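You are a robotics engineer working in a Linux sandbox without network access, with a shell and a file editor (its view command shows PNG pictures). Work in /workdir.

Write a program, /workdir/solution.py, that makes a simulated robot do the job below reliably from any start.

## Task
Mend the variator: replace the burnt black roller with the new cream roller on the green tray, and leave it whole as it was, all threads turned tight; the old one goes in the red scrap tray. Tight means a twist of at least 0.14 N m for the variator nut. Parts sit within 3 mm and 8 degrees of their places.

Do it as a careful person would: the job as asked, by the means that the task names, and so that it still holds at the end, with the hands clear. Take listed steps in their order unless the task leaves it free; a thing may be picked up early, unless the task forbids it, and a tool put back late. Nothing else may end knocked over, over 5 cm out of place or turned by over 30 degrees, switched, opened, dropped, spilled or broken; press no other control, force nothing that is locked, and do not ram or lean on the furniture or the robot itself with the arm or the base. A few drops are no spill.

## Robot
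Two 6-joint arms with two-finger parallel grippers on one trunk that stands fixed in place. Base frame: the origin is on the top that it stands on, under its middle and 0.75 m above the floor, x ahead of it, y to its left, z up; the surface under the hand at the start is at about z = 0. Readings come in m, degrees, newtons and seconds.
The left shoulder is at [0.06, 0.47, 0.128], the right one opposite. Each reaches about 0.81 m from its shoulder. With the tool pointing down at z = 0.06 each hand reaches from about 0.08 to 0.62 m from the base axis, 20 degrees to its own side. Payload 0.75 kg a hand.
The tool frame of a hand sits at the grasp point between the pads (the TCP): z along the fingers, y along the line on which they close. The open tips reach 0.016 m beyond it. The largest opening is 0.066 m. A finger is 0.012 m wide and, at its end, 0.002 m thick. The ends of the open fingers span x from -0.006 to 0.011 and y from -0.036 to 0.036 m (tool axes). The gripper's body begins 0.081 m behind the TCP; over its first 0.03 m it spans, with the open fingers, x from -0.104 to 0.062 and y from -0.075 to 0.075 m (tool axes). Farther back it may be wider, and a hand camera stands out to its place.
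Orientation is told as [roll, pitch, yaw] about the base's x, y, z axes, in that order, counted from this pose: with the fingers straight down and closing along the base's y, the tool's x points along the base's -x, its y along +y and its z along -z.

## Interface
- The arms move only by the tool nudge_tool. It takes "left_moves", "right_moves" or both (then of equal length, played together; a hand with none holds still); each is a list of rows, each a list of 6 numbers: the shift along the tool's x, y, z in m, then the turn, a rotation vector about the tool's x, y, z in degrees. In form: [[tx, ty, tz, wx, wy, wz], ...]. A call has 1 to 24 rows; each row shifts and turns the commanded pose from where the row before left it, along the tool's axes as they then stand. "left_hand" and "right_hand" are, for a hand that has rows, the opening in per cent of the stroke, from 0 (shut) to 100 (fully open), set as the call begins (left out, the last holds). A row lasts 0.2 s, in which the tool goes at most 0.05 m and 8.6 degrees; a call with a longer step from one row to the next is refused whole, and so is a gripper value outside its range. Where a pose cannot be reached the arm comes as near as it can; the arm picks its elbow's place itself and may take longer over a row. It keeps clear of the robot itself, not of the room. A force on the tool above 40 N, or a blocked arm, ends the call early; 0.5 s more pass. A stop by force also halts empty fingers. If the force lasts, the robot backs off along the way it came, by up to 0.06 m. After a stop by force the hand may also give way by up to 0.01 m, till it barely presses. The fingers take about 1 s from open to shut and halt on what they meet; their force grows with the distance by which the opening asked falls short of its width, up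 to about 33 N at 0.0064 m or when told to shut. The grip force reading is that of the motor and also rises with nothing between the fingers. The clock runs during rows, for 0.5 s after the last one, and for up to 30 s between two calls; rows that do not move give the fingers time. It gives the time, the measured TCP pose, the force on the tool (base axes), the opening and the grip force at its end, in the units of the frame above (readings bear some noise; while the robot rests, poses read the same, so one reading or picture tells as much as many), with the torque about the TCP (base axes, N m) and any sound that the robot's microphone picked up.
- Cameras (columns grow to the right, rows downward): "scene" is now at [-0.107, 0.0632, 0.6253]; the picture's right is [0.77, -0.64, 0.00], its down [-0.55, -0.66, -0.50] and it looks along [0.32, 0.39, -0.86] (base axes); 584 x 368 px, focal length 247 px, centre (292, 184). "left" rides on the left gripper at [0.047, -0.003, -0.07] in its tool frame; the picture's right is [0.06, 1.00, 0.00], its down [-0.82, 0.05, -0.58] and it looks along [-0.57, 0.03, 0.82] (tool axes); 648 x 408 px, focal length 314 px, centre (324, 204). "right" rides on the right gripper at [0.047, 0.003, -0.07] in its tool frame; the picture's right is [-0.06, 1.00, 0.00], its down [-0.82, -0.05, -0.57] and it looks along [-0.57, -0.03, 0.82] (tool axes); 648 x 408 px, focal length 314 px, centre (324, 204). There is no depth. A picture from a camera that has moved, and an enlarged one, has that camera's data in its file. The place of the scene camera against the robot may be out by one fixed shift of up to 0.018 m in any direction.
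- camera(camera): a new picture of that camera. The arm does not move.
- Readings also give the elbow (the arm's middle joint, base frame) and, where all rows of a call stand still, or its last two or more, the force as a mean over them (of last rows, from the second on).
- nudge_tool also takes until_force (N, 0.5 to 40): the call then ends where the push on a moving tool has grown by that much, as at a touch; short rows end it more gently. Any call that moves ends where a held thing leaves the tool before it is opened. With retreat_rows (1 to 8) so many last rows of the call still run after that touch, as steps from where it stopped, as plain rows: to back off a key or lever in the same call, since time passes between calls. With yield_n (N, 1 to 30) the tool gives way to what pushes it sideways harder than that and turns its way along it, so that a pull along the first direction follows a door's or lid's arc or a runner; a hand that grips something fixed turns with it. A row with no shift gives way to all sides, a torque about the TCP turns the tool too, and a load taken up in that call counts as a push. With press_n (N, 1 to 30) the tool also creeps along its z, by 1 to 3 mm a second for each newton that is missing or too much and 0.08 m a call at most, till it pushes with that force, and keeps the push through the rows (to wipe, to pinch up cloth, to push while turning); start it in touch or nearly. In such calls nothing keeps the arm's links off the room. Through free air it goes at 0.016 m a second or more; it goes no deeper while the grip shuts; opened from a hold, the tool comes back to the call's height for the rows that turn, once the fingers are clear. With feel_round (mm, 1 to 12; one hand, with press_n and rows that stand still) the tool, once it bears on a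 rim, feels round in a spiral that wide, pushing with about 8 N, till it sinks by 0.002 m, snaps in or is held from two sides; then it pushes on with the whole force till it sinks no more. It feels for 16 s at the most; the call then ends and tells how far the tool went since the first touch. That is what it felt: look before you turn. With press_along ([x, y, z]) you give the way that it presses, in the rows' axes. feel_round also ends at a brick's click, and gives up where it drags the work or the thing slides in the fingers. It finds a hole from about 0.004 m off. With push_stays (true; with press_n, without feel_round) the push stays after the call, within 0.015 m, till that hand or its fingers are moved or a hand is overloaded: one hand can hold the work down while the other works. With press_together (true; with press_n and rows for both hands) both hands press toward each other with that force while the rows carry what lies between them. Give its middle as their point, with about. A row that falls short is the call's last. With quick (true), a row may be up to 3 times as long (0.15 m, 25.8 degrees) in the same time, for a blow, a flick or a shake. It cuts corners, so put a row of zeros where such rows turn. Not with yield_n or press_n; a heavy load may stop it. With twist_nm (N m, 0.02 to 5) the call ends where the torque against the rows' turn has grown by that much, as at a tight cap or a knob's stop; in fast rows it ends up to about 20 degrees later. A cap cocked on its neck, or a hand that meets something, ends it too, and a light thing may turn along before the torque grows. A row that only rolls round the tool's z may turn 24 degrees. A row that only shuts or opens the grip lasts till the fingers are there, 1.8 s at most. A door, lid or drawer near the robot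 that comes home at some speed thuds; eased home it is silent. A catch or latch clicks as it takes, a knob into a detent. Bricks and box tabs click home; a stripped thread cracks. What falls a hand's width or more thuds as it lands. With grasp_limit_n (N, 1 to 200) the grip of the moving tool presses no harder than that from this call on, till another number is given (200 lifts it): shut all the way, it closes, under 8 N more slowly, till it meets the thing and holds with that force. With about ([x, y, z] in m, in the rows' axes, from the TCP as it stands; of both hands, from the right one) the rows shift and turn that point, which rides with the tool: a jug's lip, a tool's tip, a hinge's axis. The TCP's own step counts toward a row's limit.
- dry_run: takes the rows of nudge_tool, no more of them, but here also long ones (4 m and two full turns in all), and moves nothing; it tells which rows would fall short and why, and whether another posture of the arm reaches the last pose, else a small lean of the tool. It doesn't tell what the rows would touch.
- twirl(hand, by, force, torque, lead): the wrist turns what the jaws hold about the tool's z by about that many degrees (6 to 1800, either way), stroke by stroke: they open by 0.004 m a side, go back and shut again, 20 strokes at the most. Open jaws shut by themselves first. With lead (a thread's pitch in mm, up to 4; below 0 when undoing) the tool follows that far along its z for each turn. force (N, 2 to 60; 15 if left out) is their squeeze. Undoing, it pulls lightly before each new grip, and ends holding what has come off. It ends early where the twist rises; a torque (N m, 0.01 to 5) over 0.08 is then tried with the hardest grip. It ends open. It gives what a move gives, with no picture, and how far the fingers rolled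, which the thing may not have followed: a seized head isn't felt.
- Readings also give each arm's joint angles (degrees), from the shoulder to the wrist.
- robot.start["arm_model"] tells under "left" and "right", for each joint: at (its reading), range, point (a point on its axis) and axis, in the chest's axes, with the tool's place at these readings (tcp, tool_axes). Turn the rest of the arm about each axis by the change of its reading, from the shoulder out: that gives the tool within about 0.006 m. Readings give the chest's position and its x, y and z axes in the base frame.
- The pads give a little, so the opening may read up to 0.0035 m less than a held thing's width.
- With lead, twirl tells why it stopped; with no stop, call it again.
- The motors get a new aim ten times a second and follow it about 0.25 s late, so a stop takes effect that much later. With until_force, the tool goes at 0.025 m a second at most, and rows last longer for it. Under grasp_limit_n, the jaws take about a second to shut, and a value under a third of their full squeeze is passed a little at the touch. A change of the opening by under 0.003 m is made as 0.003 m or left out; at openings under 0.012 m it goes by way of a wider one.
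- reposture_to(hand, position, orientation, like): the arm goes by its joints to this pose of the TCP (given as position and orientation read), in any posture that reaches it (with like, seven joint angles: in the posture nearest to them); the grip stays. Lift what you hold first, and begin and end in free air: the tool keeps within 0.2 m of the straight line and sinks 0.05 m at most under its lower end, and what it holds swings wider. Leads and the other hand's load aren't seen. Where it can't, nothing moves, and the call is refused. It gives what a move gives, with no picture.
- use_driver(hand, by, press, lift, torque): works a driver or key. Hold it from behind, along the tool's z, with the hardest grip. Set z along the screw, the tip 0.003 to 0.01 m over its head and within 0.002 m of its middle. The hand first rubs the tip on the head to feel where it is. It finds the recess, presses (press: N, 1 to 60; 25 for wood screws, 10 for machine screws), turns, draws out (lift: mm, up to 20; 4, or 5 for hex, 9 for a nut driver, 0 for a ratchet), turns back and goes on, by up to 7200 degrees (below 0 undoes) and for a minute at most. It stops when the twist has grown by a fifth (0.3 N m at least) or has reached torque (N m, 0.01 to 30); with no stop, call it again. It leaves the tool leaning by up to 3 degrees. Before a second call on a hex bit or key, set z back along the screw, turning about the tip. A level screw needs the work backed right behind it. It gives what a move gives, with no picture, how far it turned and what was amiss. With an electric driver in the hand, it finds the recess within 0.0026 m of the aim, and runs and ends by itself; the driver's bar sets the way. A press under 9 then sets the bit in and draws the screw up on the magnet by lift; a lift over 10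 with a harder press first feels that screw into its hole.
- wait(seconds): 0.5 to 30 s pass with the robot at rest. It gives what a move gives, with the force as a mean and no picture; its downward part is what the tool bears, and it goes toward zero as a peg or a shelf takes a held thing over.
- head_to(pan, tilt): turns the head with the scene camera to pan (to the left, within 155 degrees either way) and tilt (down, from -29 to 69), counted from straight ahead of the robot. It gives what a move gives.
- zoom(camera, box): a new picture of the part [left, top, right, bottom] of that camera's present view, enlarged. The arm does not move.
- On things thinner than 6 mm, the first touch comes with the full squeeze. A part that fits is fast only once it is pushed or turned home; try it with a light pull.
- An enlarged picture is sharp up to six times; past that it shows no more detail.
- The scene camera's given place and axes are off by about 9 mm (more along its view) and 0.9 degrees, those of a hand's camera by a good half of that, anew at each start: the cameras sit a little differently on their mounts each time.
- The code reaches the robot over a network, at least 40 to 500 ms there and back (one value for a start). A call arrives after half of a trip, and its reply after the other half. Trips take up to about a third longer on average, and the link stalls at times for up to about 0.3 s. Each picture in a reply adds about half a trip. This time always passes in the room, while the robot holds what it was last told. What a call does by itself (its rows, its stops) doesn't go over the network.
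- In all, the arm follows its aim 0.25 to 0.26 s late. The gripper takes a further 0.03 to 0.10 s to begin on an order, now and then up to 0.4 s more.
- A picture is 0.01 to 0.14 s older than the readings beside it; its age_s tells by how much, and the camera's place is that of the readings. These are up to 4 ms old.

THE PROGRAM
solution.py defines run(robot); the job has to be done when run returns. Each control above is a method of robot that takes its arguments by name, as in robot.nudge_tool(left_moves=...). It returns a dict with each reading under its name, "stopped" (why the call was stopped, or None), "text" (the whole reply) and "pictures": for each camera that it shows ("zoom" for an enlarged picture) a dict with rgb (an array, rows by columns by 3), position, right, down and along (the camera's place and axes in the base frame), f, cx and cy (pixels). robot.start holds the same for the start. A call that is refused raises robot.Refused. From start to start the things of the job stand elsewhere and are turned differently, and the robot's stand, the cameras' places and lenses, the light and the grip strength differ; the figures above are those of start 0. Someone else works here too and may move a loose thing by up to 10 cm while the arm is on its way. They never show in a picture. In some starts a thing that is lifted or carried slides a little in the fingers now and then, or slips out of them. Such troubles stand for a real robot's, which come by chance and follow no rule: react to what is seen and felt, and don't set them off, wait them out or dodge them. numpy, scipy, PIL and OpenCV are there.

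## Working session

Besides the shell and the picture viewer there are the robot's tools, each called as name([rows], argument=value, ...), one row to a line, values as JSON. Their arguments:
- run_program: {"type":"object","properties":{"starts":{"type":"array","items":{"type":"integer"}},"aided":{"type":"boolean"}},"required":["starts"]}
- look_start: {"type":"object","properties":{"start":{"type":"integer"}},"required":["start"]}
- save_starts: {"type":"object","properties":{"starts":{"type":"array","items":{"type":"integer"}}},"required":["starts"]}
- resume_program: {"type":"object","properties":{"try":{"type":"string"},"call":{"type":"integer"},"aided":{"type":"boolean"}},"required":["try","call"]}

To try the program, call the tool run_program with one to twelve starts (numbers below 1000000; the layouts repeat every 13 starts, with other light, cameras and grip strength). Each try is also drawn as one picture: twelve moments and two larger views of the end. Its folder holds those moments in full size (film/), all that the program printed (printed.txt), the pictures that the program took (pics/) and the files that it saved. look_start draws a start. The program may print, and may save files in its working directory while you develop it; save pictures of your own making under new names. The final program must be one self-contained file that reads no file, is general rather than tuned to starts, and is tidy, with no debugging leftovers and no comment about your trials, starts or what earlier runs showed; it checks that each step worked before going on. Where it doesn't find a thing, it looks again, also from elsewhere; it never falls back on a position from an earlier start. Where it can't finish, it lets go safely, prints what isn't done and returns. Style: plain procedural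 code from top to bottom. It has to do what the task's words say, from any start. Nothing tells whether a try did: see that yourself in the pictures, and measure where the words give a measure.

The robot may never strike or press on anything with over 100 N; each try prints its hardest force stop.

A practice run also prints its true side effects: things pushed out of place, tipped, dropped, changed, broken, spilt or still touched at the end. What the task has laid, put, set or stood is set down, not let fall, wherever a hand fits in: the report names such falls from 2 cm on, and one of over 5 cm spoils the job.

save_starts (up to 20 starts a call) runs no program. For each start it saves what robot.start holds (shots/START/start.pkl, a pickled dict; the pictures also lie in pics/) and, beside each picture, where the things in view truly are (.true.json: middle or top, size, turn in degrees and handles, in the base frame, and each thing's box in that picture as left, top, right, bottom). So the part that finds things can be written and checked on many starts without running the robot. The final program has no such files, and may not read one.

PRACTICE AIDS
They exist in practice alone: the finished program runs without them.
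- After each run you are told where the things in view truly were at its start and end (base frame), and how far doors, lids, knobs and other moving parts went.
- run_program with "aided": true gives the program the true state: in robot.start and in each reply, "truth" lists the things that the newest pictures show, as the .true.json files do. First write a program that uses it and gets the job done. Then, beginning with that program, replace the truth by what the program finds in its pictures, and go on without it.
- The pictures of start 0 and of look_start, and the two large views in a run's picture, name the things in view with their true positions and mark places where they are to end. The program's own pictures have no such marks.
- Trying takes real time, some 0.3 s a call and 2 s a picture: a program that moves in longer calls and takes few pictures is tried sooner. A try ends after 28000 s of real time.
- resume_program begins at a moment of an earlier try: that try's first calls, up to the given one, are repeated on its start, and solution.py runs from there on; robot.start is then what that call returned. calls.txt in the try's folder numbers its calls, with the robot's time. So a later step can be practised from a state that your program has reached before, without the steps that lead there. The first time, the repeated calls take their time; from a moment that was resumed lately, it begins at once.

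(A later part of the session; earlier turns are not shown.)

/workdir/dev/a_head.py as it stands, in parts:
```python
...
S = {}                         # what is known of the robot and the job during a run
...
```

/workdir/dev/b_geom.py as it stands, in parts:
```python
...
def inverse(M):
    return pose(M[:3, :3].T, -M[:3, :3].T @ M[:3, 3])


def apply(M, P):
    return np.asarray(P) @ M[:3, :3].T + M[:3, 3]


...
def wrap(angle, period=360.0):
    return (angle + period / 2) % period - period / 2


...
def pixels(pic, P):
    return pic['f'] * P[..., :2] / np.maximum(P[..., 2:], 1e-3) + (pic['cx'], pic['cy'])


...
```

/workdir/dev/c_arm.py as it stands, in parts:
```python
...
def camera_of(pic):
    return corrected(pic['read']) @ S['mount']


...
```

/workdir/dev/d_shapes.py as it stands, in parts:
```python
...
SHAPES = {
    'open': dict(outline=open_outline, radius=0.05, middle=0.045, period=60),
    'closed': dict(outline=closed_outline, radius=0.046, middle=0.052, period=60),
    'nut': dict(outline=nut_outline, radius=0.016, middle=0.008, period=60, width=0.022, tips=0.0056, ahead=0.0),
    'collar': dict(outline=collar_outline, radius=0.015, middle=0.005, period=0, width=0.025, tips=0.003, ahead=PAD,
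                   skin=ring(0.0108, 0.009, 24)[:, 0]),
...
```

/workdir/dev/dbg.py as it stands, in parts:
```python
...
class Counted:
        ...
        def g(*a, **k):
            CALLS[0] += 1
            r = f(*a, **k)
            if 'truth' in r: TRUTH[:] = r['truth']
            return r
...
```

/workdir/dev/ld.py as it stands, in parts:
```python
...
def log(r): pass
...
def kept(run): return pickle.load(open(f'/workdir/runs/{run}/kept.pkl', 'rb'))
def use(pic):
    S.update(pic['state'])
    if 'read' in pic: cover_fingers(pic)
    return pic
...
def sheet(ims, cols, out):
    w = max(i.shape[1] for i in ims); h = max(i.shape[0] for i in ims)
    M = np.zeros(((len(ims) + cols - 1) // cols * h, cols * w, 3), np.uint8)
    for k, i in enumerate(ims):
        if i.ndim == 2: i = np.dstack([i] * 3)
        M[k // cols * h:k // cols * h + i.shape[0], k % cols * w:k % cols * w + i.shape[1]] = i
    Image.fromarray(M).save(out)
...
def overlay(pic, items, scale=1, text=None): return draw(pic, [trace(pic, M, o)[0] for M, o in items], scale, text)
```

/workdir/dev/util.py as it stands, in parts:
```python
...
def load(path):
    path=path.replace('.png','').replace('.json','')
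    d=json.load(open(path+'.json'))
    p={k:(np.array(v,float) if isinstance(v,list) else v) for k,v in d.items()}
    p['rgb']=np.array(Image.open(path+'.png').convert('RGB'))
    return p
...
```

run_program(starts=[45,46,47,48,49,50,51,52], aided=true)

```text
start 45: the program ran to its end; ended at 474 s after 376 calls; force stops 0; side effects: none; picture: runs/035_start45/film.png
truly, at the start (base frame, m): variator pulley on its stand middle [0.265, 0.294, 0.045], turned -80.0 degrees; cream roller middle [0.244, 0.13, 0.014], turned -178.0 degrees; ramp plate middle [0.265, 0.294, 0.057], turned -80.0 degrees; variator nut middle [0.265, 0.294, 0.08], turned -80.0 degrees; scrap top [0.358, 0.145, 0.004], turned -78.0 degrees; clutch pressure plate middle [0.49, -0.328, 0.017], turned -80.0 degrees; cardboard scrap middle [0.53, -0.541, 0.001], turned -90.0 degrees; blue flat screwdriver middle [0.545, -0.361, 0.009], turned 93.0 degrees; worn brake shoe middle [0.475, -0.31, 0.013], turned 38.0 degrees; emery stick middle [0.394, -0.27, 0.003], turned 8.0 degrees; gear lever middle [0.629, -0.365, 0.026], turned -88.0 degrees; primary gear middle [0.666, -0.446, 0.059], turned -12.0 degrees; starter motor middle [0.661, -0.363, 0.036], turned -117.0 degrees; clutch plate middle [0.618, -0.29, 0.039], turned -72.0 degrees; float bowl middle [0.425, -0.187, 0.018], turned -120.0 degrees; finned cylinder middle [0.688, -0.445, 0.022], turned 105.0 degrees
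truly, at the end (base frame, m): variator pulley on its stand middle [0.265, 0.294, 0.045], turned -81.0 degrees; cream roller middle [0.27, 0.259, 0.04], turned -81.0 degrees; cream roller middle [0.298, 0.282, 0.04], turned -21.0 degrees; cream roller middle [0.292, 0.317, 0.04], turned 39.0 degrees; cream roller middle [0.259, 0.329, 0.04], turned 99.0 degrees; cream roller middle [0.231, 0.307, 0.04], turned 159.0 degrees; cream roller middle [0.252, 0.25, 0.042], turned 49.0 degrees; ramp plate middle [0.102, 0.187, 0.007], turned -121.0 degrees; spacer collar middle [0.3, 0.413, 0.005], turned -53.0 degrees; variator nut middle [0.143, 0.278, 0.007], turned -41.0 degrees; burnt black roller middle [0.352, 0.163, 0.012], turned -1.0 degrees; scrap top [0.358, 0.145, 0.004], turned -78.0 degrees; clutch pressure plate middle [0.49, -0.328, 0.017], turned -80.0 degrees; cardboard scrap middle [0.53, -0.541, 0.001], turned -90.0 degrees; blue flat screwdriver middle [0.545, -0.361, 0.009], turned 93.0 degrees; worn brake shoe middle [0.475, -0.31, 0.013], turned 38.0 degrees
truly, parts that move: choke lever turns from 0 (shut) to 45 (open) degrees: -0 at the start, -0 to -0 on the way, -0 at the end; idle screw turns from 0 (shut) to 1440 (open) degrees: -0 at the start, -0 to -0 on the way, -0 at the end
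Could not put the burnt roller in the scrap tray yet: the old roller slipped out of the fingers
Could not put the burnt roller in the scrap tray yet: the old roller slipped out of the fingers
Could not fit the new roller yet: the new roller slipped out of the fingers
Could not fit the new roller yet: the new roller is not where it was
Could not fit the new roller yet: the fingers did not close on the new roller
Could not fit the new roller yet: the new roller is not where it was
Could not fit the new roller yet: the fingers met something above the new roller
GAVE UP

start 46: the program ran to its end; ended at 436 s after 345 calls; force stops 0; side effects: none; picture: runs/035_start46/film.png
truly, at the start (base frame, m): variator pulley on its stand middle [0.3, 0.346, 0.045], turned -86.0 degrees; cream roller middle [0.225, 0.081, 0.014], turned -166.0 degrees; ramp plate middle [0.3, 0.346, 0.057], turned -86.0 degrees; variator nut middle [0.3, 0.346, 0.08], turned -86.0 degrees; scrap top [0.363, 0.151, 0.004], turned -88.0 degrees; clutch pressure plate middle [0.49, -0.328, 0.017], turned -80.0 degrees; cardboard scrap middle [0.53, -0.541, 0.001], turned -90.0 degrees; blue flat screwdriver middle [0.545, -0.361, 0.009], turned 93.0 degrees; worn brake shoe middle [0.475, -0.31, 0.013], turned 38.0 degrees; green wire middle [0.461, 0.581, 0.078]; emery stick middle [0.394, -0.27, 0.003], turned 8.0 degrees; gear lever middle [0.629, -0.365, 0.026], turned -88.0 degrees; primary gear middle [0.666, -0.446, 0.059], turned -12.0 degrees; starter motor middle [0.661, -0.363, 0.036], turned -117.0 degrees; clutch plate middle [0.618, -0.29, 0.039], turned -72.0 degrees; float bowl middle [0.425, -0.187, 0.018], turned -120.0 degrees
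truly, at the end (base frame, m): variator pulley on its stand middle [0.3, 0.346, 0.045], turned -86.0 degrees; cream roller middle [0.303, 0.311, 0.04], turned -87.0 degrees; cream roller middle [0.332, 0.331, 0.04], turned -26.0 degrees; cream roller middle [0.297, 0.381, 0.04], turned 94.0 degrees; cream roller middle [0.268, 0.361, 0.04], turned 154.0 degrees; cream roller middle [0.281, 0.306, 0.038], turned 70.0 degrees; ramp plate middle [0.108, 0.285, 0.007], turned -134.0 degrees; spacer collar middle [0.299, 0.47, 0.005], turned -58.0 degrees; variator nut middle [0.211, 0.267, 0.007], turned -24.0 degrees; burnt black roller middle [0.373, 0.153, 0.014], turned 0.0 degrees; scrap top [0.363, 0.151, 0.004], turned -88.0 degrees; clutch pressure plate middle [0.49, -0.328, 0.017], turned -80.0 degrees; cardboard scrap middle [0.53, -0.541, 0.001], turned -90.0 degrees; blue flat screwdriver middle [0.545, -0.361, 0.009], turned 93.0 degrees; worn brake shoe middle [0.475, -0.31, 0.013], turned 38.0 degrees; green wire middle [0.461, 0.581, 0.078]
truly, parts that move: choke lever turns from 0 (shut) to 45 (open) degrees: -0 at the start, -0 to -0 on the way, -0 at the end; idle screw turns from 0 (shut) to 1440 (open) degrees: -0 at the start, -0 to -0 on the way, -0 at the end
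Could not put the burnt roller in the scrap tray yet: the old roller slipped out of the fingers
Could not put the burnt roller in the scrap tray yet: the old roller slipped out of the fingers
Could not fit the new roller yet: the new roller slipped out of the fingers
Could not fit the new roller yet: the new roller is not where it was
Could not fit the new roller yet: the new roller is not where it was
Could not fit the new roller yet: the new roller is not where it was
Could not fit the new roller yet: the new roller is not where it was
GAVE UP

start 47: the program ran to its end; ended at 453 s after 362 calls; force stops 0; side effects: none; picture: runs/035_start47/film.png
truly, at the start (base frame, m): variator pulley on its stand middle [0.138, 0.31, 0.045], turned -72.0 degrees; cream roller middle [0.19, 0.104, 0.014], turned 167.0 degrees; ramp plate middle [0.138, 0.31, 0.057], turned -72.0 degrees; variator nut middle [0.138, 0.31, 0.08], turned -72.0 degrees; scrap top [0.334, 0.153, 0.004], turned -82.0 degrees; clutch pressure plate middle [0.49, -0.328, 0.017], turned -80.0 degrees; cardboard scrap middle [0.53, -0.541, 0.001], turned -90.0 degrees; blue flat screwdriver middle [0.545, -0.361, 0.009], turned 93.0 degrees; worn brake shoe middle [0.475, -0.31, 0.013], turned 38.0 degrees; green wire middle [0.461, 0.581, 0.078]; emery stick middle [0.394, -0.27, 0.003], turned 8.0 degrees; gear lever middle [0.629, -0.365, 0.026], turned -88.0 degrees; primary gear middle [0.666, -0.446, 0.059], turned -12.0 degrees; starter motor middle [0.661, -0.363, 0.036], turned -117.0 degrees; clutch plate middle [0.618, -0.29, 0.039], turned -72.0 degrees; float bowl middle [0.425, -0.187, 0.018], turned -120.0 degrees
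truly, at the end (base frame, m): variator pulley on its stand middle [0.138, 0.31, 0.045], turned -72.0 degrees; cream roller middle [0.15, 0.275, 0.04], turned -72.0 degrees; cream roller middle [0.173, 0.303, 0.04], turned -12.0 degrees; cream roller middle [0.127, 0.344, 0.04], turned 108.0 degrees; cream roller middle [0.103, 0.317, 0.04], turned 168.0 degrees; cream roller middle [0.128, 0.267, 0.04], turned -148.0 degrees; ramp plate middle [0.082, 0.186, 0.007], turned -94.0 degrees; spacer collar middle [0.258, 0.269, 0.005], turned -55.0 degrees; variator nut middle [0.238, 0.389, 0.007], turned 64.0 degrees; burnt black roller middle [0.324, 0.153, 0.014], turned -2.0 degrees; scrap top [0.334, 0.153, 0.004], turned -82.0 degrees; clutch pressure plate middle [0.49, -0.328, 0.017], turned -80.0 degrees; cardboard scrap middle [0.53, -0.541, 0.001], turned -90.0 degrees; blue flat screwdriver middle [0.545, -0.361, 0.009], turned 93.0 degrees; worn brake shoe middle [0.475, -0.31, 0.013], turned 38.0 degrees; green wire middle [0.461, 0.581, 0.078]
truly, parts that move: choke lever turns from 0 (shut) to 45 (open) degrees: -0 at the start, -0 to -0 on the way, -0 at the end; fuel tap lever turns from 0 (shut) to 90 (open) degrees: 0 at the start, 0 to 0 on the way, 0 at the end
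Could not put the burnt roller in the scrap tray yet: the old roller slipped out of the fingers
Could not put the burnt roller in the scrap tray yet: the old roller slipped out of the fingers
Could not fit the new roller yet: the new roller is not where it was
Could not fit the new roller yet: the new roller slipped out of the fingers
Could not fit the new roller yet: the fingers met something above the new roller
Could not fit the new roller yet: the fingers met something above the new roller
Could not fit the new roller yet: the new roller slipped out of the fingers
GAVE UP

start 48: the program ran to its end; ended at 411 s after 356 calls; force stops 0; side effects: none; picture: runs/035_start48/film.png
truly, at the start (base frame, m): variator pulley on its stand middle [0.283, 0.322, 0.045], turned -55.0 degrees; cream roller middle [0.231, 0.112, 0.014], turned -166.0 degrees; ramp plate middle [0.283, 0.322, 0.057], turned -55.0 degrees; variator nut middle [0.283, 0.322, 0.08], turned -55.0 degrees; scrap top [0.354, 0.161, 0.004], turned -90.0 degrees; clutch pressure plate middle [0.49, -0.328, 0.017], turned -80.0 degrees; cardboard scrap middle [0.53, -0.541, 0.001], turned -90.0 degrees; blue flat screwdriver middle [0.545, -0.361, 0.009], turned 93.0 degrees; worn brake shoe middle [0.475, -0.31, 0.013], turned 38.0 degrees; emery stick middle [0.394, -0.27, 0.003], turned 8.0 degrees; gear lever middle [0.629, -0.365, 0.026], turned -88.0 degrees; primary gear middle [0.666, -0.446, 0.059], turned -12.0 degrees; starter motor middle [0.661, -0.363, 0.036], turned -117.0 degrees; clutch plate middle [0.618, -0.29, 0.039], turned -72.0 degrees; float bowl middle [0.425, -0.187, 0.018], turned -120.0 degrees; finned cylinder middle [0.688, -0.445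, 0.022], turned 105.0 degrees
truly, at the end (base frame, m): variator pulley on its stand middle [0.283, 0.322, 0.045], turned -55.0 degrees; cream roller middle [0.304, 0.293, 0.04], turned -55.0 degrees; cream roller middle [0.319, 0.326, 0.04], turned 5.0 degrees; cream roller middle [0.298, 0.355, 0.04], turned 65.0 degrees; cream roller middle [0.263, 0.351, 0.04], turned 125.0 degrees; cream roller middle [0.248, 0.319, 0.04], turned -175.0 degrees; cream roller middle [0.288, 0.28, 0.042], turned 100.0 degrees; ramp plate middle [0.285, 0.464, 0.007], turned -23.0 degrees; spacer collar middle [0.274, 0.195, 0.005], turned -74.0 degrees; variator nut middle [0.193, 0.234, 0.007], turned -24.0 degrees; burnt black roller middle [0.357, 0.161, 0.014], turned 12.0 degrees; scrap top [0.354, 0.161, 0.004], turned -90.0 degrees; clutch pressure plate middle [0.49, -0.328, 0.017], turned -80.0 degrees; cardboard scrap middle [0.53, -0.541, 0.001], turned -90.0 degrees; blue flat screwdriver middle [0.545, -0.361, 0.009], turned 93.0 degrees; worn brake shoe middle [0.475, -0.31, 0.013], turned 38.0 degrees
truly, parts that move: choke lever turns from 0 (shut) to 45 (open) degrees: -0 at the start, -0 to -0 on the way, -0 at the end
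Could not put the burnt roller in the scrap tray yet: the old roller slipped out of the fingers
Could not put the burnt roller in the scrap tray yet: the old roller slipped out of the fingers
Could not fit the new roller yet: the new roller slipped out of the fingers
Could not fit the new roller yet: the fingers did not close on the new roller
Could not fit the new roller yet: the fingers did not close on the new roller
Could not fit the new roller yet: the variator is not where it was
Could not fit the new roller yet: the fingers did not close on the new roller
GAVE UP

start 49: the program ran to its end; ended at 524 s after 369 calls; force stops 0; side effects: none; picture: runs/035_start49/film.png
truly, at the start (base frame, m): variator pulley on its stand middle [0.18, 0.317, 0.045], turned -77.0 degrees; cream roller middle [0.208, 0.111, 0.014], turned -165.0 degrees; ramp plate middle [0.18, 0.317, 0.057], turned -77.0 degrees; variator nut middle [0.18, 0.317, 0.08], turned -77.0 degrees; scrap top [0.325, 0.141, 0.004], turned 177.0 degrees; clutch pressure plate middle [0.49, -0.328, 0.017], turned -80.0 degrees; cardboard scrap middle [0.53, -0.541, 0.001], turned -90.0 degrees; blue flat screwdriver middle [0.545, -0.361, 0.009], turned 93.0 degrees; worn brake shoe middle [0.475, -0.31, 0.013], turned 38.0 degrees; emery stick middle [0.394, -0.27, 0.003], turned 8.0 degrees; gear lever middle [0.629, -0.365, 0.026], turned -88.0 degrees; green wire middle [0.461, 0.581, 0.078]; primary gear middle [0.666, -0.446, 0.059], turned -12.0 degrees; starter motor middle [0.661, -0.363, 0.036], turned -117.0 degrees; clutch plate middle [0.618, -0.29, 0.039], turned -72.0 degrees; float bowl middle [0.425, -0.187, 0.018], turned -120.0 degrees
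truly, at the end (base frame, m): variator pulley on its stand middle [0.18, 0.317, 0.045], turned -77.0 degrees; cream roller middle [0.189, 0.283, 0.04], turned -77.0 degrees; cream roller middle [0.214, 0.307, 0.04], turned -17.0 degrees; cream roller middle [0.172, 0.352, 0.04], turned 103.0 degrees; cream roller middle [0.146, 0.327, 0.04], turned 163.0 degrees; cream roller middle [0.351, 0.125, 0.014], turned 23.0 degrees; ramp plate middle [0.276, 0.416, 0.007], turned -39.0 degrees; spacer collar middle [0.26, 0.22, 0.005], turned -76.0 degrees; variator nut middle [0.09, 0.229, 0.007], turned -53.0 degrees; burnt black roller middle [0.322, 0.16, 0.012], turned -1.0 degrees; scrap top [0.325, 0.141, 0.004], turned 177.0 degrees; clutch pressure plate middle [0.49, -0.328, 0.017], turned -80.0 degrees; cardboard scrap middle [0.53, -0.541, 0.001], turned -90.0 degrees; blue flat screwdriver middle [0.545, -0.361, 0.009], turned 93.0 degrees; worn brake shoe middle [0.475, -0.31, 0.013], turned 38.0 degrees; emery stick middle [0.394, -0.27, 0.003], turned 8.0 degrees
truly, parts that move: choke lever turns from 0 (shut) to 45 (open) degrees: -0 at the start, -0 to -0 on the way, -0 at the end
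Could not put the burnt roller in the scrap tray yet: the old roller slipped out of the fingers
Could not put the burnt roller in the scrap tray yet: the old roller slipped out of the fingers
Could not fit the new roller yet: the new roller slipped out of the fingers
Could not fit the new roller yet: the new roller slipped out of the fingers
Could not fit the new roller yet: the new roller slipped out of the fingers
Could not fit the new roller yet: the fingers did not close on the new roller
Could not fit the new roller yet: the new roller is not where it was
GAVE UP

start 50: the program ran to its end; ended at 563 s after 425 calls; force stops 0; side effects: none; picture: runs/035_start50/film.png
truly, at the start (base frame, m): variator pulley on its stand middle [0.202, 0.303, 0.045], turned -103.0 degrees; cream roller middle [0.23, 0.087, 0.014], turned -168.0 degrees; ramp plate middle [0.202, 0.303, 0.057], turned -103.0 degrees; variator nut middle [0.202, 0.303, 0.08], turned -103.0 degrees; scrap top [0.353, 0.156, 0.004], turned -97.0 degrees; clutch pressure plate middle [0.49, -0.328, 0.017], turned -80.0 degrees; cardboard scrap middle [0.53, -0.541, 0.001], turned -90.0 degrees; blue flat screwdriver middle [0.545, -0.361, 0.009], turned 93.0 degrees; worn brake shoe middle [0.475, -0.31, 0.013], turned 38.0 degrees; emery stick middle [0.394, -0.27, 0.003], turned 8.0 degrees; green wire middle [0.461, 0.581, 0.078]; gear lever middle [0.629, -0.365, 0.026], turned -88.0 degrees; primary gear middle [0.666, -0.446, 0.059], turned -12.0 degrees; starter motor middle [0.661, -0.363, 0.036], turned -117.0 degrees; clutch plate middle [0.618, -0.29, 0.039], turned -72.0 degrees; float bowl middle [0.425, -0.187, 0.018], turned -120.0 degrees
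truly, at the end (base frame, m): variator pulley on its stand middle [0.202, 0.303, 0.045], turned -103.0 degrees; cream roller middle [0.195, 0.269, 0.04], turned -103.0 degrees; cream roller middle [0.229, 0.279, 0.04], turned -43.0 degrees; cream roller middle [0.159, 0.314, 0.041], turned 44.0 degrees; cream roller middle [0.21, 0.338, 0.04], turned 77.0 degrees; cream roller middle [0.176, 0.327, 0.04], turned 137.0 degrees; cream roller middle [0.168, 0.294, 0.045], turned -91.0 degrees; ramp plate middle [0.127, 0.178, 0.007], turned -130.0 degrees; spacer collar middle [0.082, 0.271, 0.005], turned -138.0 degrees; variator nut middle [0.281, 0.4, 0.007], turned 7.0 degrees; burnt black roller middle [0.351, 0.175, 0.012], turned -4.0 degrees; scrap top [0.353, 0.156, 0.004], turned -97.0 degrees; clutch pressure plate middle [0.49, -0.328, 0.017], turned -80.0 degrees; cardboard scrap middle [0.53, -0.541, 0.001], turned -90.0 degrees; blue flat screwdriver middle [0.545, -0.361, 0.009], turned 93.0 degrees; worn brake shoe middle [0.475, -0.31, 0.013], turned 38.0 degrees
truly, parts that move: fuel tap lever turns from 0 (shut) to 90 (open) degrees: 0 at the start, 0 to 0 on the way, 0 at the end; choke lever turns from 0 (shut) to 45 (open) degrees: -0 at the start, -0 to -0 on the way, -0 at the end
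Could not put the burnt roller in the scrap tray yet: the old roller slipped out of the fingers
Could not put the burnt roller in the scrap tray yet: the old roller slipped out of the fingers
Could not fit the new roller yet: the new roller slipped out of the fingers
Could not fit the new roller yet: the new roller slipped out of the fingers
Could not fit the new roller yet: the new roller is not where it was
Could not fit the new roller yet: the fingers did not close on the new roller
Could not fit the new roller yet: the fingers did not close on the new roller
GAVE UP

start 51: the program ran to its end; ended at 534 s after 342 calls; force stops 0; side effects: none; picture: runs/035_start51/film.png
truly, at the start (base frame, m): variator pulley on its stand middle [0.208, 0.314, 0.045], turned -40.0 degrees; cream roller middle [0.219, 0.117, 0.014], turned -151.0 degrees; ramp plate middle [0.208, 0.314, 0.057], turned -40.0 degrees; variator nut middle [0.208, 0.314, 0.08], turned -40.0 degrees; scrap top [0.357, 0.148, 0.004], turned -80.0 degrees; clutch pressure plate middle [0.49, -0.328, 0.017], turned -80.0 degrees; cardboard scrap middle [0.53, -0.541, 0.001], turned -90.0 degrees; blue flat screwdriver middle [0.545, -0.361, 0.009], turned 93.0 degrees; worn brake shoe middle [0.475, -0.31, 0.013], turned 38.0 degrees; emery stick middle [0.394, -0.27, 0.003], turned 8.0 degrees; gear lever middle [0.629, -0.365, 0.026], turned -88.0 degrees; primary gear middle [0.666, -0.446, 0.059], turned -12.0 degrees; starter motor middle [0.661, -0.363, 0.036], turned -117.0 degrees; clutch plate middle [0.618, -0.29, 0.039], turned -72.0 degrees; float bowl middle [0.425, -0.187, 0.018], turned -120.0 degrees; finned cylinder middle [0.688, -0.445, 0.022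], turned 105.0 degrees
truly, at the end (base frame, m): variator pulley on its stand middle [0.208, 0.314, 0.045], turned -40.0 degrees; cream roller middle [0.235, 0.291, 0.04], turned -40.0 degrees; cream roller middle [0.241, 0.326, 0.04], turned 20.0 degrees; cream roller middle [0.214, 0.349, 0.04], turned 80.0 degrees; cream roller middle [0.18, 0.337, 0.04], turned 140.0 degrees; cream roller middle [0.174, 0.302, 0.04], turned -160.0 degrees; cream roller middle [0.219, 0.238, 0.008], turned -105.0 degrees; ramp plate middle [0.266, 0.43, 0.007], turned -3.0 degrees; spacer collar middle [0.129, 0.217, 0.005], turned -68.0 degrees; variator nut middle [0.09, 0.278, 0.007], turned 2.0 degrees; burnt black roller middle [0.358, 0.152, 0.012], turned 42.0 degrees; scrap top [0.357, 0.148, 0.004], turned -80.0 degrees; clutch pressure plate middle [0.49, -0.328, 0.017], turned -80.0 degrees; cardboard scrap middle [0.53, -0.541, 0.001], turned -90.0 degrees; blue flat screwdriver middle [0.545, -0.361, 0.009], turned 93.0 degrees; worn brake shoe middle [0.475, -0.31, 0.013], turned 38.0 degrees
truly, parts that move: choke lever turns from 0 (shut) to 45 (open) degrees: -0 at the start, -0 to -0 on the way, -0 at the end; air screw turns from 0 (shut) to 1440 (open) degrees: -0 at the start, -0 to -0 on the way, -0 at the end
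Could not put the burnt roller in the scrap tray yet: the old roller slipped out of the fingers
Could not put the burnt roller in the scrap tray yet: the old roller slipped out of the fingers
Could not fit the new roller yet: the new roller slipped out of the fingers
Could not fit the new roller yet: the new roller is not where it was
Could not fit the new roller yet: the new roller is not where it was
Could not fit the new roller yet: the new roller is not where it was
Could not fit the new roller yet: the new roller is not where it was
GAVE UP

start 52: the program ran to its end; ended at 558 s after 499 calls; force stops 0; side effects: none; picture: runs/035_start52/film.png
truly, at the start (base frame, m): variator pulley on its stand middle [0.315, 0.287, 0.045], turned -69.0 degrees; cream roller middle [0.209, 0.096, 0.014], turned -172.0 degrees; ramp plate middle [0.315, 0.287, 0.057], turned -69.0 degrees; spacer collar middle [0.315, 0.287, 0.069], turned -69.0 degrees; variator nut middle [0.315, 0.287, 0.08], turned -69.0 degrees; scrap top [0.326, 0.139, 0.004], turned -93.0 degrees; clutch pressure plate middle [0.49, -0.328, 0.017], turned -80.0 degrees; cardboard scrap middle [0.53, -0.541, 0.001], turned -90.0 degrees; blue flat screwdriver middle [0.545, -0.361, 0.009], turned 93.0 degrees; worn brake shoe middle [0.475, -0.31, 0.013], turned 38.0 degrees; emery stick middle [0.394, -0.27, 0.003], turned 8.0 degrees; gear lever middle [0.629, -0.365, 0.026], turned -88.0 degrees; primary gear middle [0.666, -0.446, 0.059], turned -12.0 degrees; green wire middle [0.461, 0.581, 0.078]; starter motor middle [0.661, -0.363, 0.036], turned -117.0 degrees; clutch plate middle [0.618, -0.29, 0.039], turned -72.0 degrees
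truly, at the end (base frame, m): variator pulley on its stand middle [0.315, 0.287, 0.045], turned -69.0 degrees; cream roller middle [0.327, 0.254, 0.04], turned -69.0 degrees; cream roller middle [0.35, 0.281, 0.04], turned -9.0 degrees; cream roller middle [0.302, 0.32, 0.04], turned 111.0 degrees; cream roller middle [0.28, 0.293, 0.04], turned 171.0 degrees; cream roller middle [0.306, 0.243, 0.042], turned 157.0 degrees; ramp plate middle [0.102, 0.275, 0.007], turned -110.0 degrees; spacer collar middle [0.197, 0.238, 0.005], turned -91.0 degrees; variator nut middle [0.259, 0.398, 0.007], turned 11.0 degrees; burnt black roller middle [0.324, 0.139, 0.012], turned 91.0 degrees; scrap top [0.326, 0.139, 0.004], turned -93.0 degrees; clutch pressure plate middle [0.49, -0.328, 0.017], turned -80.0 degrees; cardboard scrap middle [0.53, -0.541, 0.001], turned -90.0 degrees; blue flat screwdriver middle [0.545, -0.361, 0.009], turned 93.0 degrees; worn brake shoe middle [0.475, -0.31, 0.013], turned 38.0 degrees; emery stick middle [0.394, -0.27, 0.003], turned 8.0 degrees
truly, parts that move: choke lever turns from 0 (shut) to 45 (open) degrees: -0 at the start, -0 to -0 on the way, -0 at the end
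Could not put the burnt roller in the scrap tray yet: the old roller slipped out of the fingers
Could not put the burnt roller in the scrap tray yet: the old roller is nowhere to be seen
Could not fit the new roller yet: the new roller slipped out of the fingers
Could not fit the new roller yet: the new roller is not where it was
Could not fit the new roller yet: the new roller is not where it was
Could not fit the new roller yet: the new roller is not where it was
Could not fit the new roller yet: the new roller is not where it was
GAVE UP
```

```bash
cd /workdir; for r in runs/035*; do grep DROP $r/log.txt | tr '\n' ' '; echo; done | cut -c1-330; cat > /tmp/a.py <<'E'
exec(open('/workdir/dev/ld.py').read())
import glob,re
ims=[]
for d in sorted(glob.glob('/workdir/runs/035*')):
    L=open(d+'/log.txt').read().split('\n'); K=kept(d.split('/')[-1])
    i=[k for k,l in enumerate(L) if 'TROUBLE fit the new roller the new roller slipped' in l][0]
    j=[k for k in range(i,len(L)) if 'CANDIDATE' in L[k]][0]
    p=use(K[int(L[j-1].split()[1])])
    V=[t for t in p['truth'] if 'pulley' in t['name']][0]
    uv=pixels(p,apply(inverse(camera_of(p)),np.array(V['centre']))).astype(int)
    im=cv2.getRectSubPix(np.ascontiguousarray(p['rgb']),(220,220),(float(uv[0]),float(uv[1])))
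    ims.append(cv2.resize(im,None,fx=1.5,fy=1.5,interpolation=cv2.INTER_CUBIC))
    for t in p['truth']:
        if 'cream' in t['name']:
            v=np.array(t['centre'])-V['centre']; r=np.hypot(*v[:2]); a=np.degrees(np.arctan2(v[1],v[0]))
            if abs(r-0.036)>0.003 or abs(t['centre'][2]-0.04)>0.001 or abs(t['tilt']-90)>4: print(d[-7:],'r %.0f a %.0f z %.0f yaw rel %.0f tilt %.0f'%(r*1000,wrap(a-V['yaw'],60),t['centre'][2]*1000,wrap(t['yaw']-a,180),t['tilt']))
    print('   ',[l for l in L[j:] if l.startswith('FOUND')][0])
sheet(ims,4,'/tmp/s.png')
E
python /tmp/a.py
```

```text
DROP old roller [298.6, 201.2, 35.9] axis [262.2, 289.5, 0.0] DROP old roller [349.3, 138.0, 21.9] axis [262.2, 289.5, 0.0] DROP new roller [232.6, 264.7, 61.3] axis [261.8, 289.7, 0.0] 
DROP old roller [320.4, 231.2, 34.0] axis [301.6, 343.2, 0.0] DROP old roller [373.0, 146.5, 16.8] axis [301.6, 343.2, 0.0] DROP new roller [266.5, 320.7, 73.0] axis [301.8, 344.0, 0.0] 
DROP old roller [233.4, 219.2, 34.1] axis [141.3, 312.2, 0.0] DROP old roller [333.9, 153.7, 20.5] axis [141.3, 312.2, 0.0] DROP new roller [115.4, 282.0, 72.4] axis [141.4, 312.1, 0.0] DROP new roller [118.1, 286.1, 53.3] axis [141.7, 312.3, 0.0] 
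DROP old roller [314.3, 235.9, 38.7] axis [290.9, 327.3, 0.0] DROP old roller [356.8, 164.5, 17.7] axis [290.9, 327.3, 0.0] DROP new roller [271.5, 295.5, 62.5] axis [291.8, 327.5, 0.0] 
DROP old roller [240.1, 216.2, 33.3] axis [179.9, 316.9, 0.0] DROP old roller [322.1, 141.5, 24.3] axis [179.9, 316.9, 0.0] DROP new roller [150.8, 288.6, 74.0] axis [179.9, 316.9, 0.0] DROP new roller [149.7, 291.7, 66.5] axis [180.0, 317.0, 0.0] DROP new roller [164.7, 279.2, 95.4] axis [180.0, 317.0, 0.0] 
DROP old roller [268.6, 218.8, 33.8] axis [200.4, 304.8, 0.0] DROP old roller [347.7, 156.8, 23.3] axis [200.4, 304.8, 0.0] DROP new roller [164.0, 287.4, 77.1] axis [200.1, 304.9, 0.0] DROP new roller [167.5, 292.8, 54.7] axis [200.6, 304.5, 0.0] 
DROP old roller [258.0, 219.2, 35.4] axis [198.6, 306.7, 0.0] DROP old roller [353.5, 145.5, 27.3] axis [198.6, 306.7, 0.0] DROP new roller [195.0, 203.0, 41.9] axis [198.6, 306.7, 0.0] 
DROP old roller [309.7, 202.5, 59.3] axis [317.3, 288.1, 0.0] DROP old roller [325.2, 140.1, 11.9] axis [317.3, 288.1, 0.0] DROP new roller [290.8, 258.8, 66.8] axis [317.5, 288.3, 0.0] 
start45 r 44 a -27 z 42 yaw rel -24 tilt 41
    FOUND new roller roller [240.5, 270.2, 45.2] yaw 42 q 0.54
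start46 r 44 a -29 z 38 yaw rel 5 tilt 180
    FOUND new roller roller on end [284.5, 303.8, 24.0] yaw -0 q 0.74
start47 r 46 a -29 z 40 yaw rel 60 tilt 90
    FOUND new roller roller [136.0, 267.8, 30.5] yaw 142 q 0.75
start48 r 42 a 29 z 42 yaw rel 1 tilt 135
    FOUND new roller roller [269.4, 283.5, 21.9] yaw 62 q 0.58
    FOUND new roller roller [155.0, 290.6, 30.7] yaw 44 q 0.73
start50 r 35 a -2 z 44 yaw rel 70 tilt 46
    FOUND new roller roller [192.1, 248.4, 10.7] yaw 172 q 0.39
start51 r 77 a 18 z 8 yaw rel -23 tilt 180
    FOUND new roller roller on end [210.6, 228.9, -5.8] yaw -0 q 0.69
start52 r 45 a 27 z 42 yaw rel 79 tilt 140
    FOUND new roller roller [285.9, 249.2, 23.5] yaw 51 q 0.56
```

View /tmp/s.png

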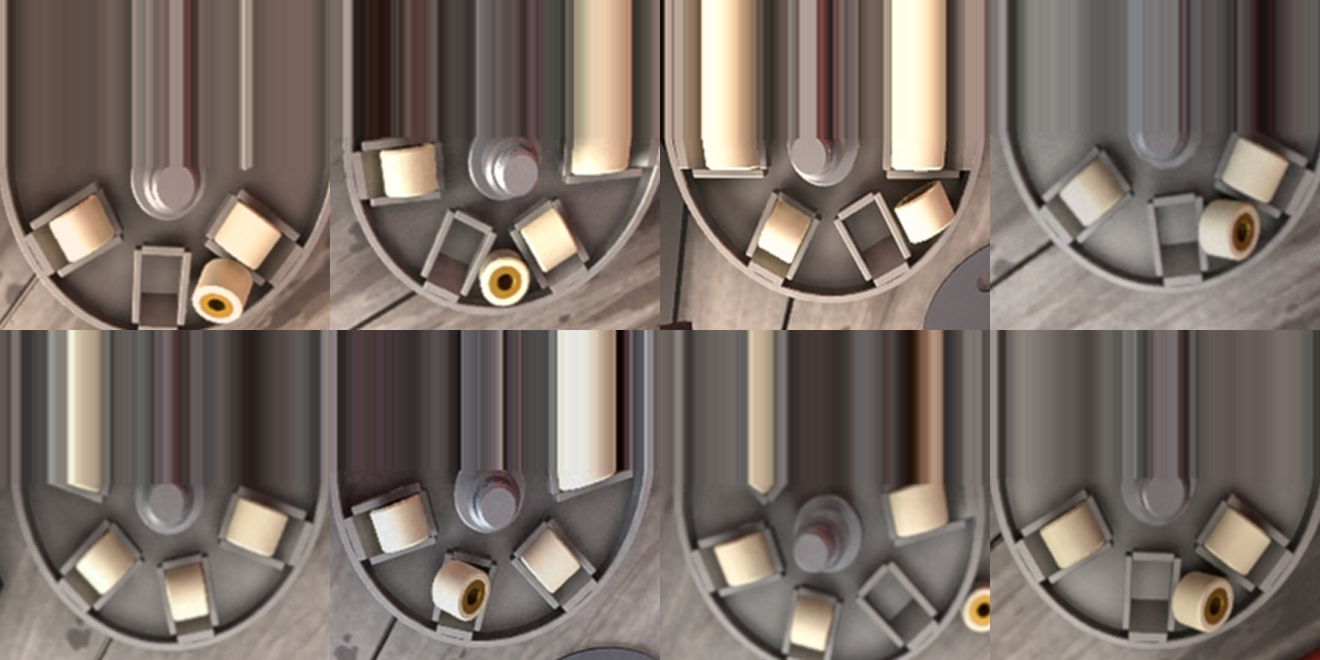

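```bash
cd /workdir; f(){ dev/L $1 170 "$2" "$3" | grep -v -e '^PIC' -e CANDI -e '^TRUTH' -e AFRESH | awk '/^FOUND/{f=1} f' | head -$4; echo; }; f 035_start51 'MARK fit the new roller!0' 'roller!1' 14; f 035_start46 'MARK fit the new roller!0' 'roller!1' 14;  f 035_start47 'MARK fit the new roller!1' 'roller!2' 14; dev/L 035_start52 170 'tray!0' 'tray!1' | grep -e '^FIT' -e FOUND | head -15; dev/L 035_start52 600 'DROP' 'tray!1' | grep -o 'burnt black roller [^;]*' | uniq
```

```text
FOUND new roller roller on end [210.6,228.9,-5.8] y-0 q 0.69
#274 t=432.7 at [207.9,233.6,129.7] sl [2.7,-4.7,5.3] y-103.0/-0.2 l0.8 F [-0.9,1.9,0.0] Tz 0.02 w 0.032 0.0
#275 t=434.1 at [210.7,229.8,75.6] sl [-0.1,-0.9,-0.6] y-103.0/-0.0 l0.4 F [-0.3,-0.1,1.8] Tz -0.02 w 0.032 0.1
FIT new roller [212.1,230.1,-4.9] off [1.5,1.2,0.9] y-0.0 l0.6 q 0.58
#277 t=436.5 at [207.7,225.0,27.7] sl [2.4,-4.5,3.3] y-102.6/-0.2 l30.2 F [-0.7,3.8,0.5] Tz 0.0 w 0.032 0.1
FIT new roller [209.5,232.6,-8.9] off [-2.7,2.6,-4.0] y-0.0 l0.0 q 0.16
TROUBLE fit the new roller the new roller is not where it was
MARK fit the new roller!1 280

FOUND new roller roller on end [284.5,303.8,24.0] y-0 q 0.74
#278 t=363.8 at [284.1,305.4,135.2] sl [0.4,-1.6,-0.2] y-126.5/-0.0 l0.5 F [0.5,0.2,1.8] Tz 0.03 w 0.0321 0.1
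#279 t=364.7 at [283.8,305.1,124.6] sl [0.7,-1.3,0.4] y-126.5/-0.1 l0.5 F [0.5,-0.2,2.1] Tz 0.05 w 0.0321 0.0
FIT new roller [282.2,302.1,24.8] off [-2.3,-1.7,0.8] y0.0 l0.6 q 0.67
#281 t=366.9 at [276.2,292.3,59.9] sl [0.2,2.0,0.7] y-127.1/0.2 l29.4 F [-1.3,-0.4,3.1] Tz -0.01 w 0.0319 0.0
FIT new roller [284.6,303.4,25.2] off [2.3,1.3,0.4] y0.0 l0.1 q 0.24
TROUBLE fit the new roller the new roller is not where it was
MARK fit the new roller!1 284

FOUND new roller roller [136.0,267.8,30.5] y142 q 0.75
#295 t=365.2 at [115.8,286.6,175.4] sl [0.4,-1.6,4.6] y-72.2/-0.5 l1.0 F [0.4,-0.7,1.5] Tz 0.0 w 0.0659 0.0
#296 t=366.9 at [134.7,269.4,135.0] sl [1.3,-1.6,0.0] y-38.5/-0.6 l0.4 F [-0.4,0.4,2.0] Tz 0.01 w 0.027 0.0
#297 t=367.8 at [135.0,269.3,124.4] sl [1.0,-1.5,0.6] y-38.5/-0.5 l0.4 F [0.4,0.6,1.4] Tz 0.0 w 0.027 0.1
FIT new roller [133.6,267.2,30.1] off [-2.4,-0.5,-0.4] y140.9 l0.4 q 0.80
#299 t=369.8 at [135.8,266.2,76.1] sl [0.5,-1.2,0.5] y-39.1/0.2 l0.2 F [0.3,-0.2,2.0] Tz 0.03 w 0.027 0.0
FIT new roller [132.7,266.6,29.2] off [-0.9,-0.6,-0.9] y140.7 l0.5 q 0.83
#301 t=371.2 at [136.0,264.6,66.4] sl [-0.0,-0.8,1.1] y-39.1/-0.0 l0.2 F [-0.1,-0.1,2.4] Tz 0.03 w 0.027 0.1
#302 t=372.1 at [136.0,262.6,64.1] sl [-0.4,1.0,-0.9] y-39.1/-0.1 l0.3 F [-0.4,-1.5,8.1] Tz 0.02 w 0.0269 0.1
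TROUBLE fit the new roller the fingers met something above the new roller
MARK fit the new roller!2 304

FIT old roller [214.1,99.1,4.3] off [4.9,3.0,4.3] y6.1 l1.0 q 0.65
FIT old roller [384.5,120.0,-4.7] off [1.3,-0.1,-4.7] y-2.8 l0.2 q 0.30
FIT old roller [273.7,121.0,-1.8] off [0.5,0.9,-1.8] y-3.2 l0.5 q 0.27
FIT old roller [212.2,96.7,4.8] off [5.0,0.6,4.8] y-0.0 l1.4 q 0.21
FIT old roller [263.3,106.2,-0.4] off [0.1,0.1,-0.4] y0.0 l0.3 q 0.19
FIT old roller [279.5,115.0,-8.5] off [-1.7,-3.1,-8.5] y0.0 l1.1 q 0.22
FOUND old roller roller [214.1,99.3,4.3] y6 q 0.00
FIT old roller [381.8,113.0,2.0] off [0.0,-0.3,2.0] y0.0 l0.2 q 0.40
FIT old roller [291.9,242.8,38.8] off [2.1,-2.5,5.8] y57.4 l0.1 q 0.39
FIT old roller [332.4,263.7,23.5] off [4.6,-3.6,-9.5] y28.3 l0.3 q 0.19
FIT old roller [350.5,269.1,32.4] off [0.7,-0.2,-0.6] y0.0 l1.6 q 0.28
FIT old roller [356.8,254.9,38.8] off [5.0,3.6,5.8] y0.0 l1.9 q 0.21
FIT old roller [399.3,10.6,8.4] off [1.5,-4.7,8.4] y0.0 l0.8 q 0.18
FOUND old roller roller [381.8,113.1,2.0] y0 q 0.00
FIT old roller [214.8,98.8,5.3] off [-3.9,-0.6,5.3] y6.6 l1.1 q 0.67
burnt black roller [201.0,174.0,8.0] 116.0 0
burnt black roller [323.0,139.0,11.0] 91.0 0
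burnt black roller [324.0,139.0,12.0] 91.0 0
```

```bash
cd /workdir; cat > /tmp/a.py <<'E'
exec(open('/workdir/dev/ld.py').read())
S['nut sizes']=[0.987]
ims=[]
def show(run,pat,way,n=1,skip=0):
    L=open(f'/workdir/runs/{run}/log.txt').read().split('\n'); K=kept(run); F=pickle.load(open(f'/workdir/runs/{run}/fits.pkl','rb'))
    i=[k for k,l in enumerate(L) if pat in l][0]
    idx=[int(l.split()[1]) for l in L[i:] if l.startswith('  PIC')][skip:skip+n]
    for j in idx:
        p=use(K[j]); f=[f for f in F if f['pic']==j]
        ims.append(overlay(p,[(g['M'],SHAPES[way]['outline'](inverse(g['M'])[:3,3])) for g in f],text=f'{run} {j}'))
show('035_start51','FOUND new roller roller on end','roller on end',2)
show('035_start46','FOUND new roller roller on end','roller on end',2)
show('035_start52','tray!0','roller on end',1)
show('035_start47','FOUND new roller roller [136','roller',1,1)
sheet(ims,2,'/tmp/s.png')
E
python /tmp/a.py
```

```text
(no output)
```

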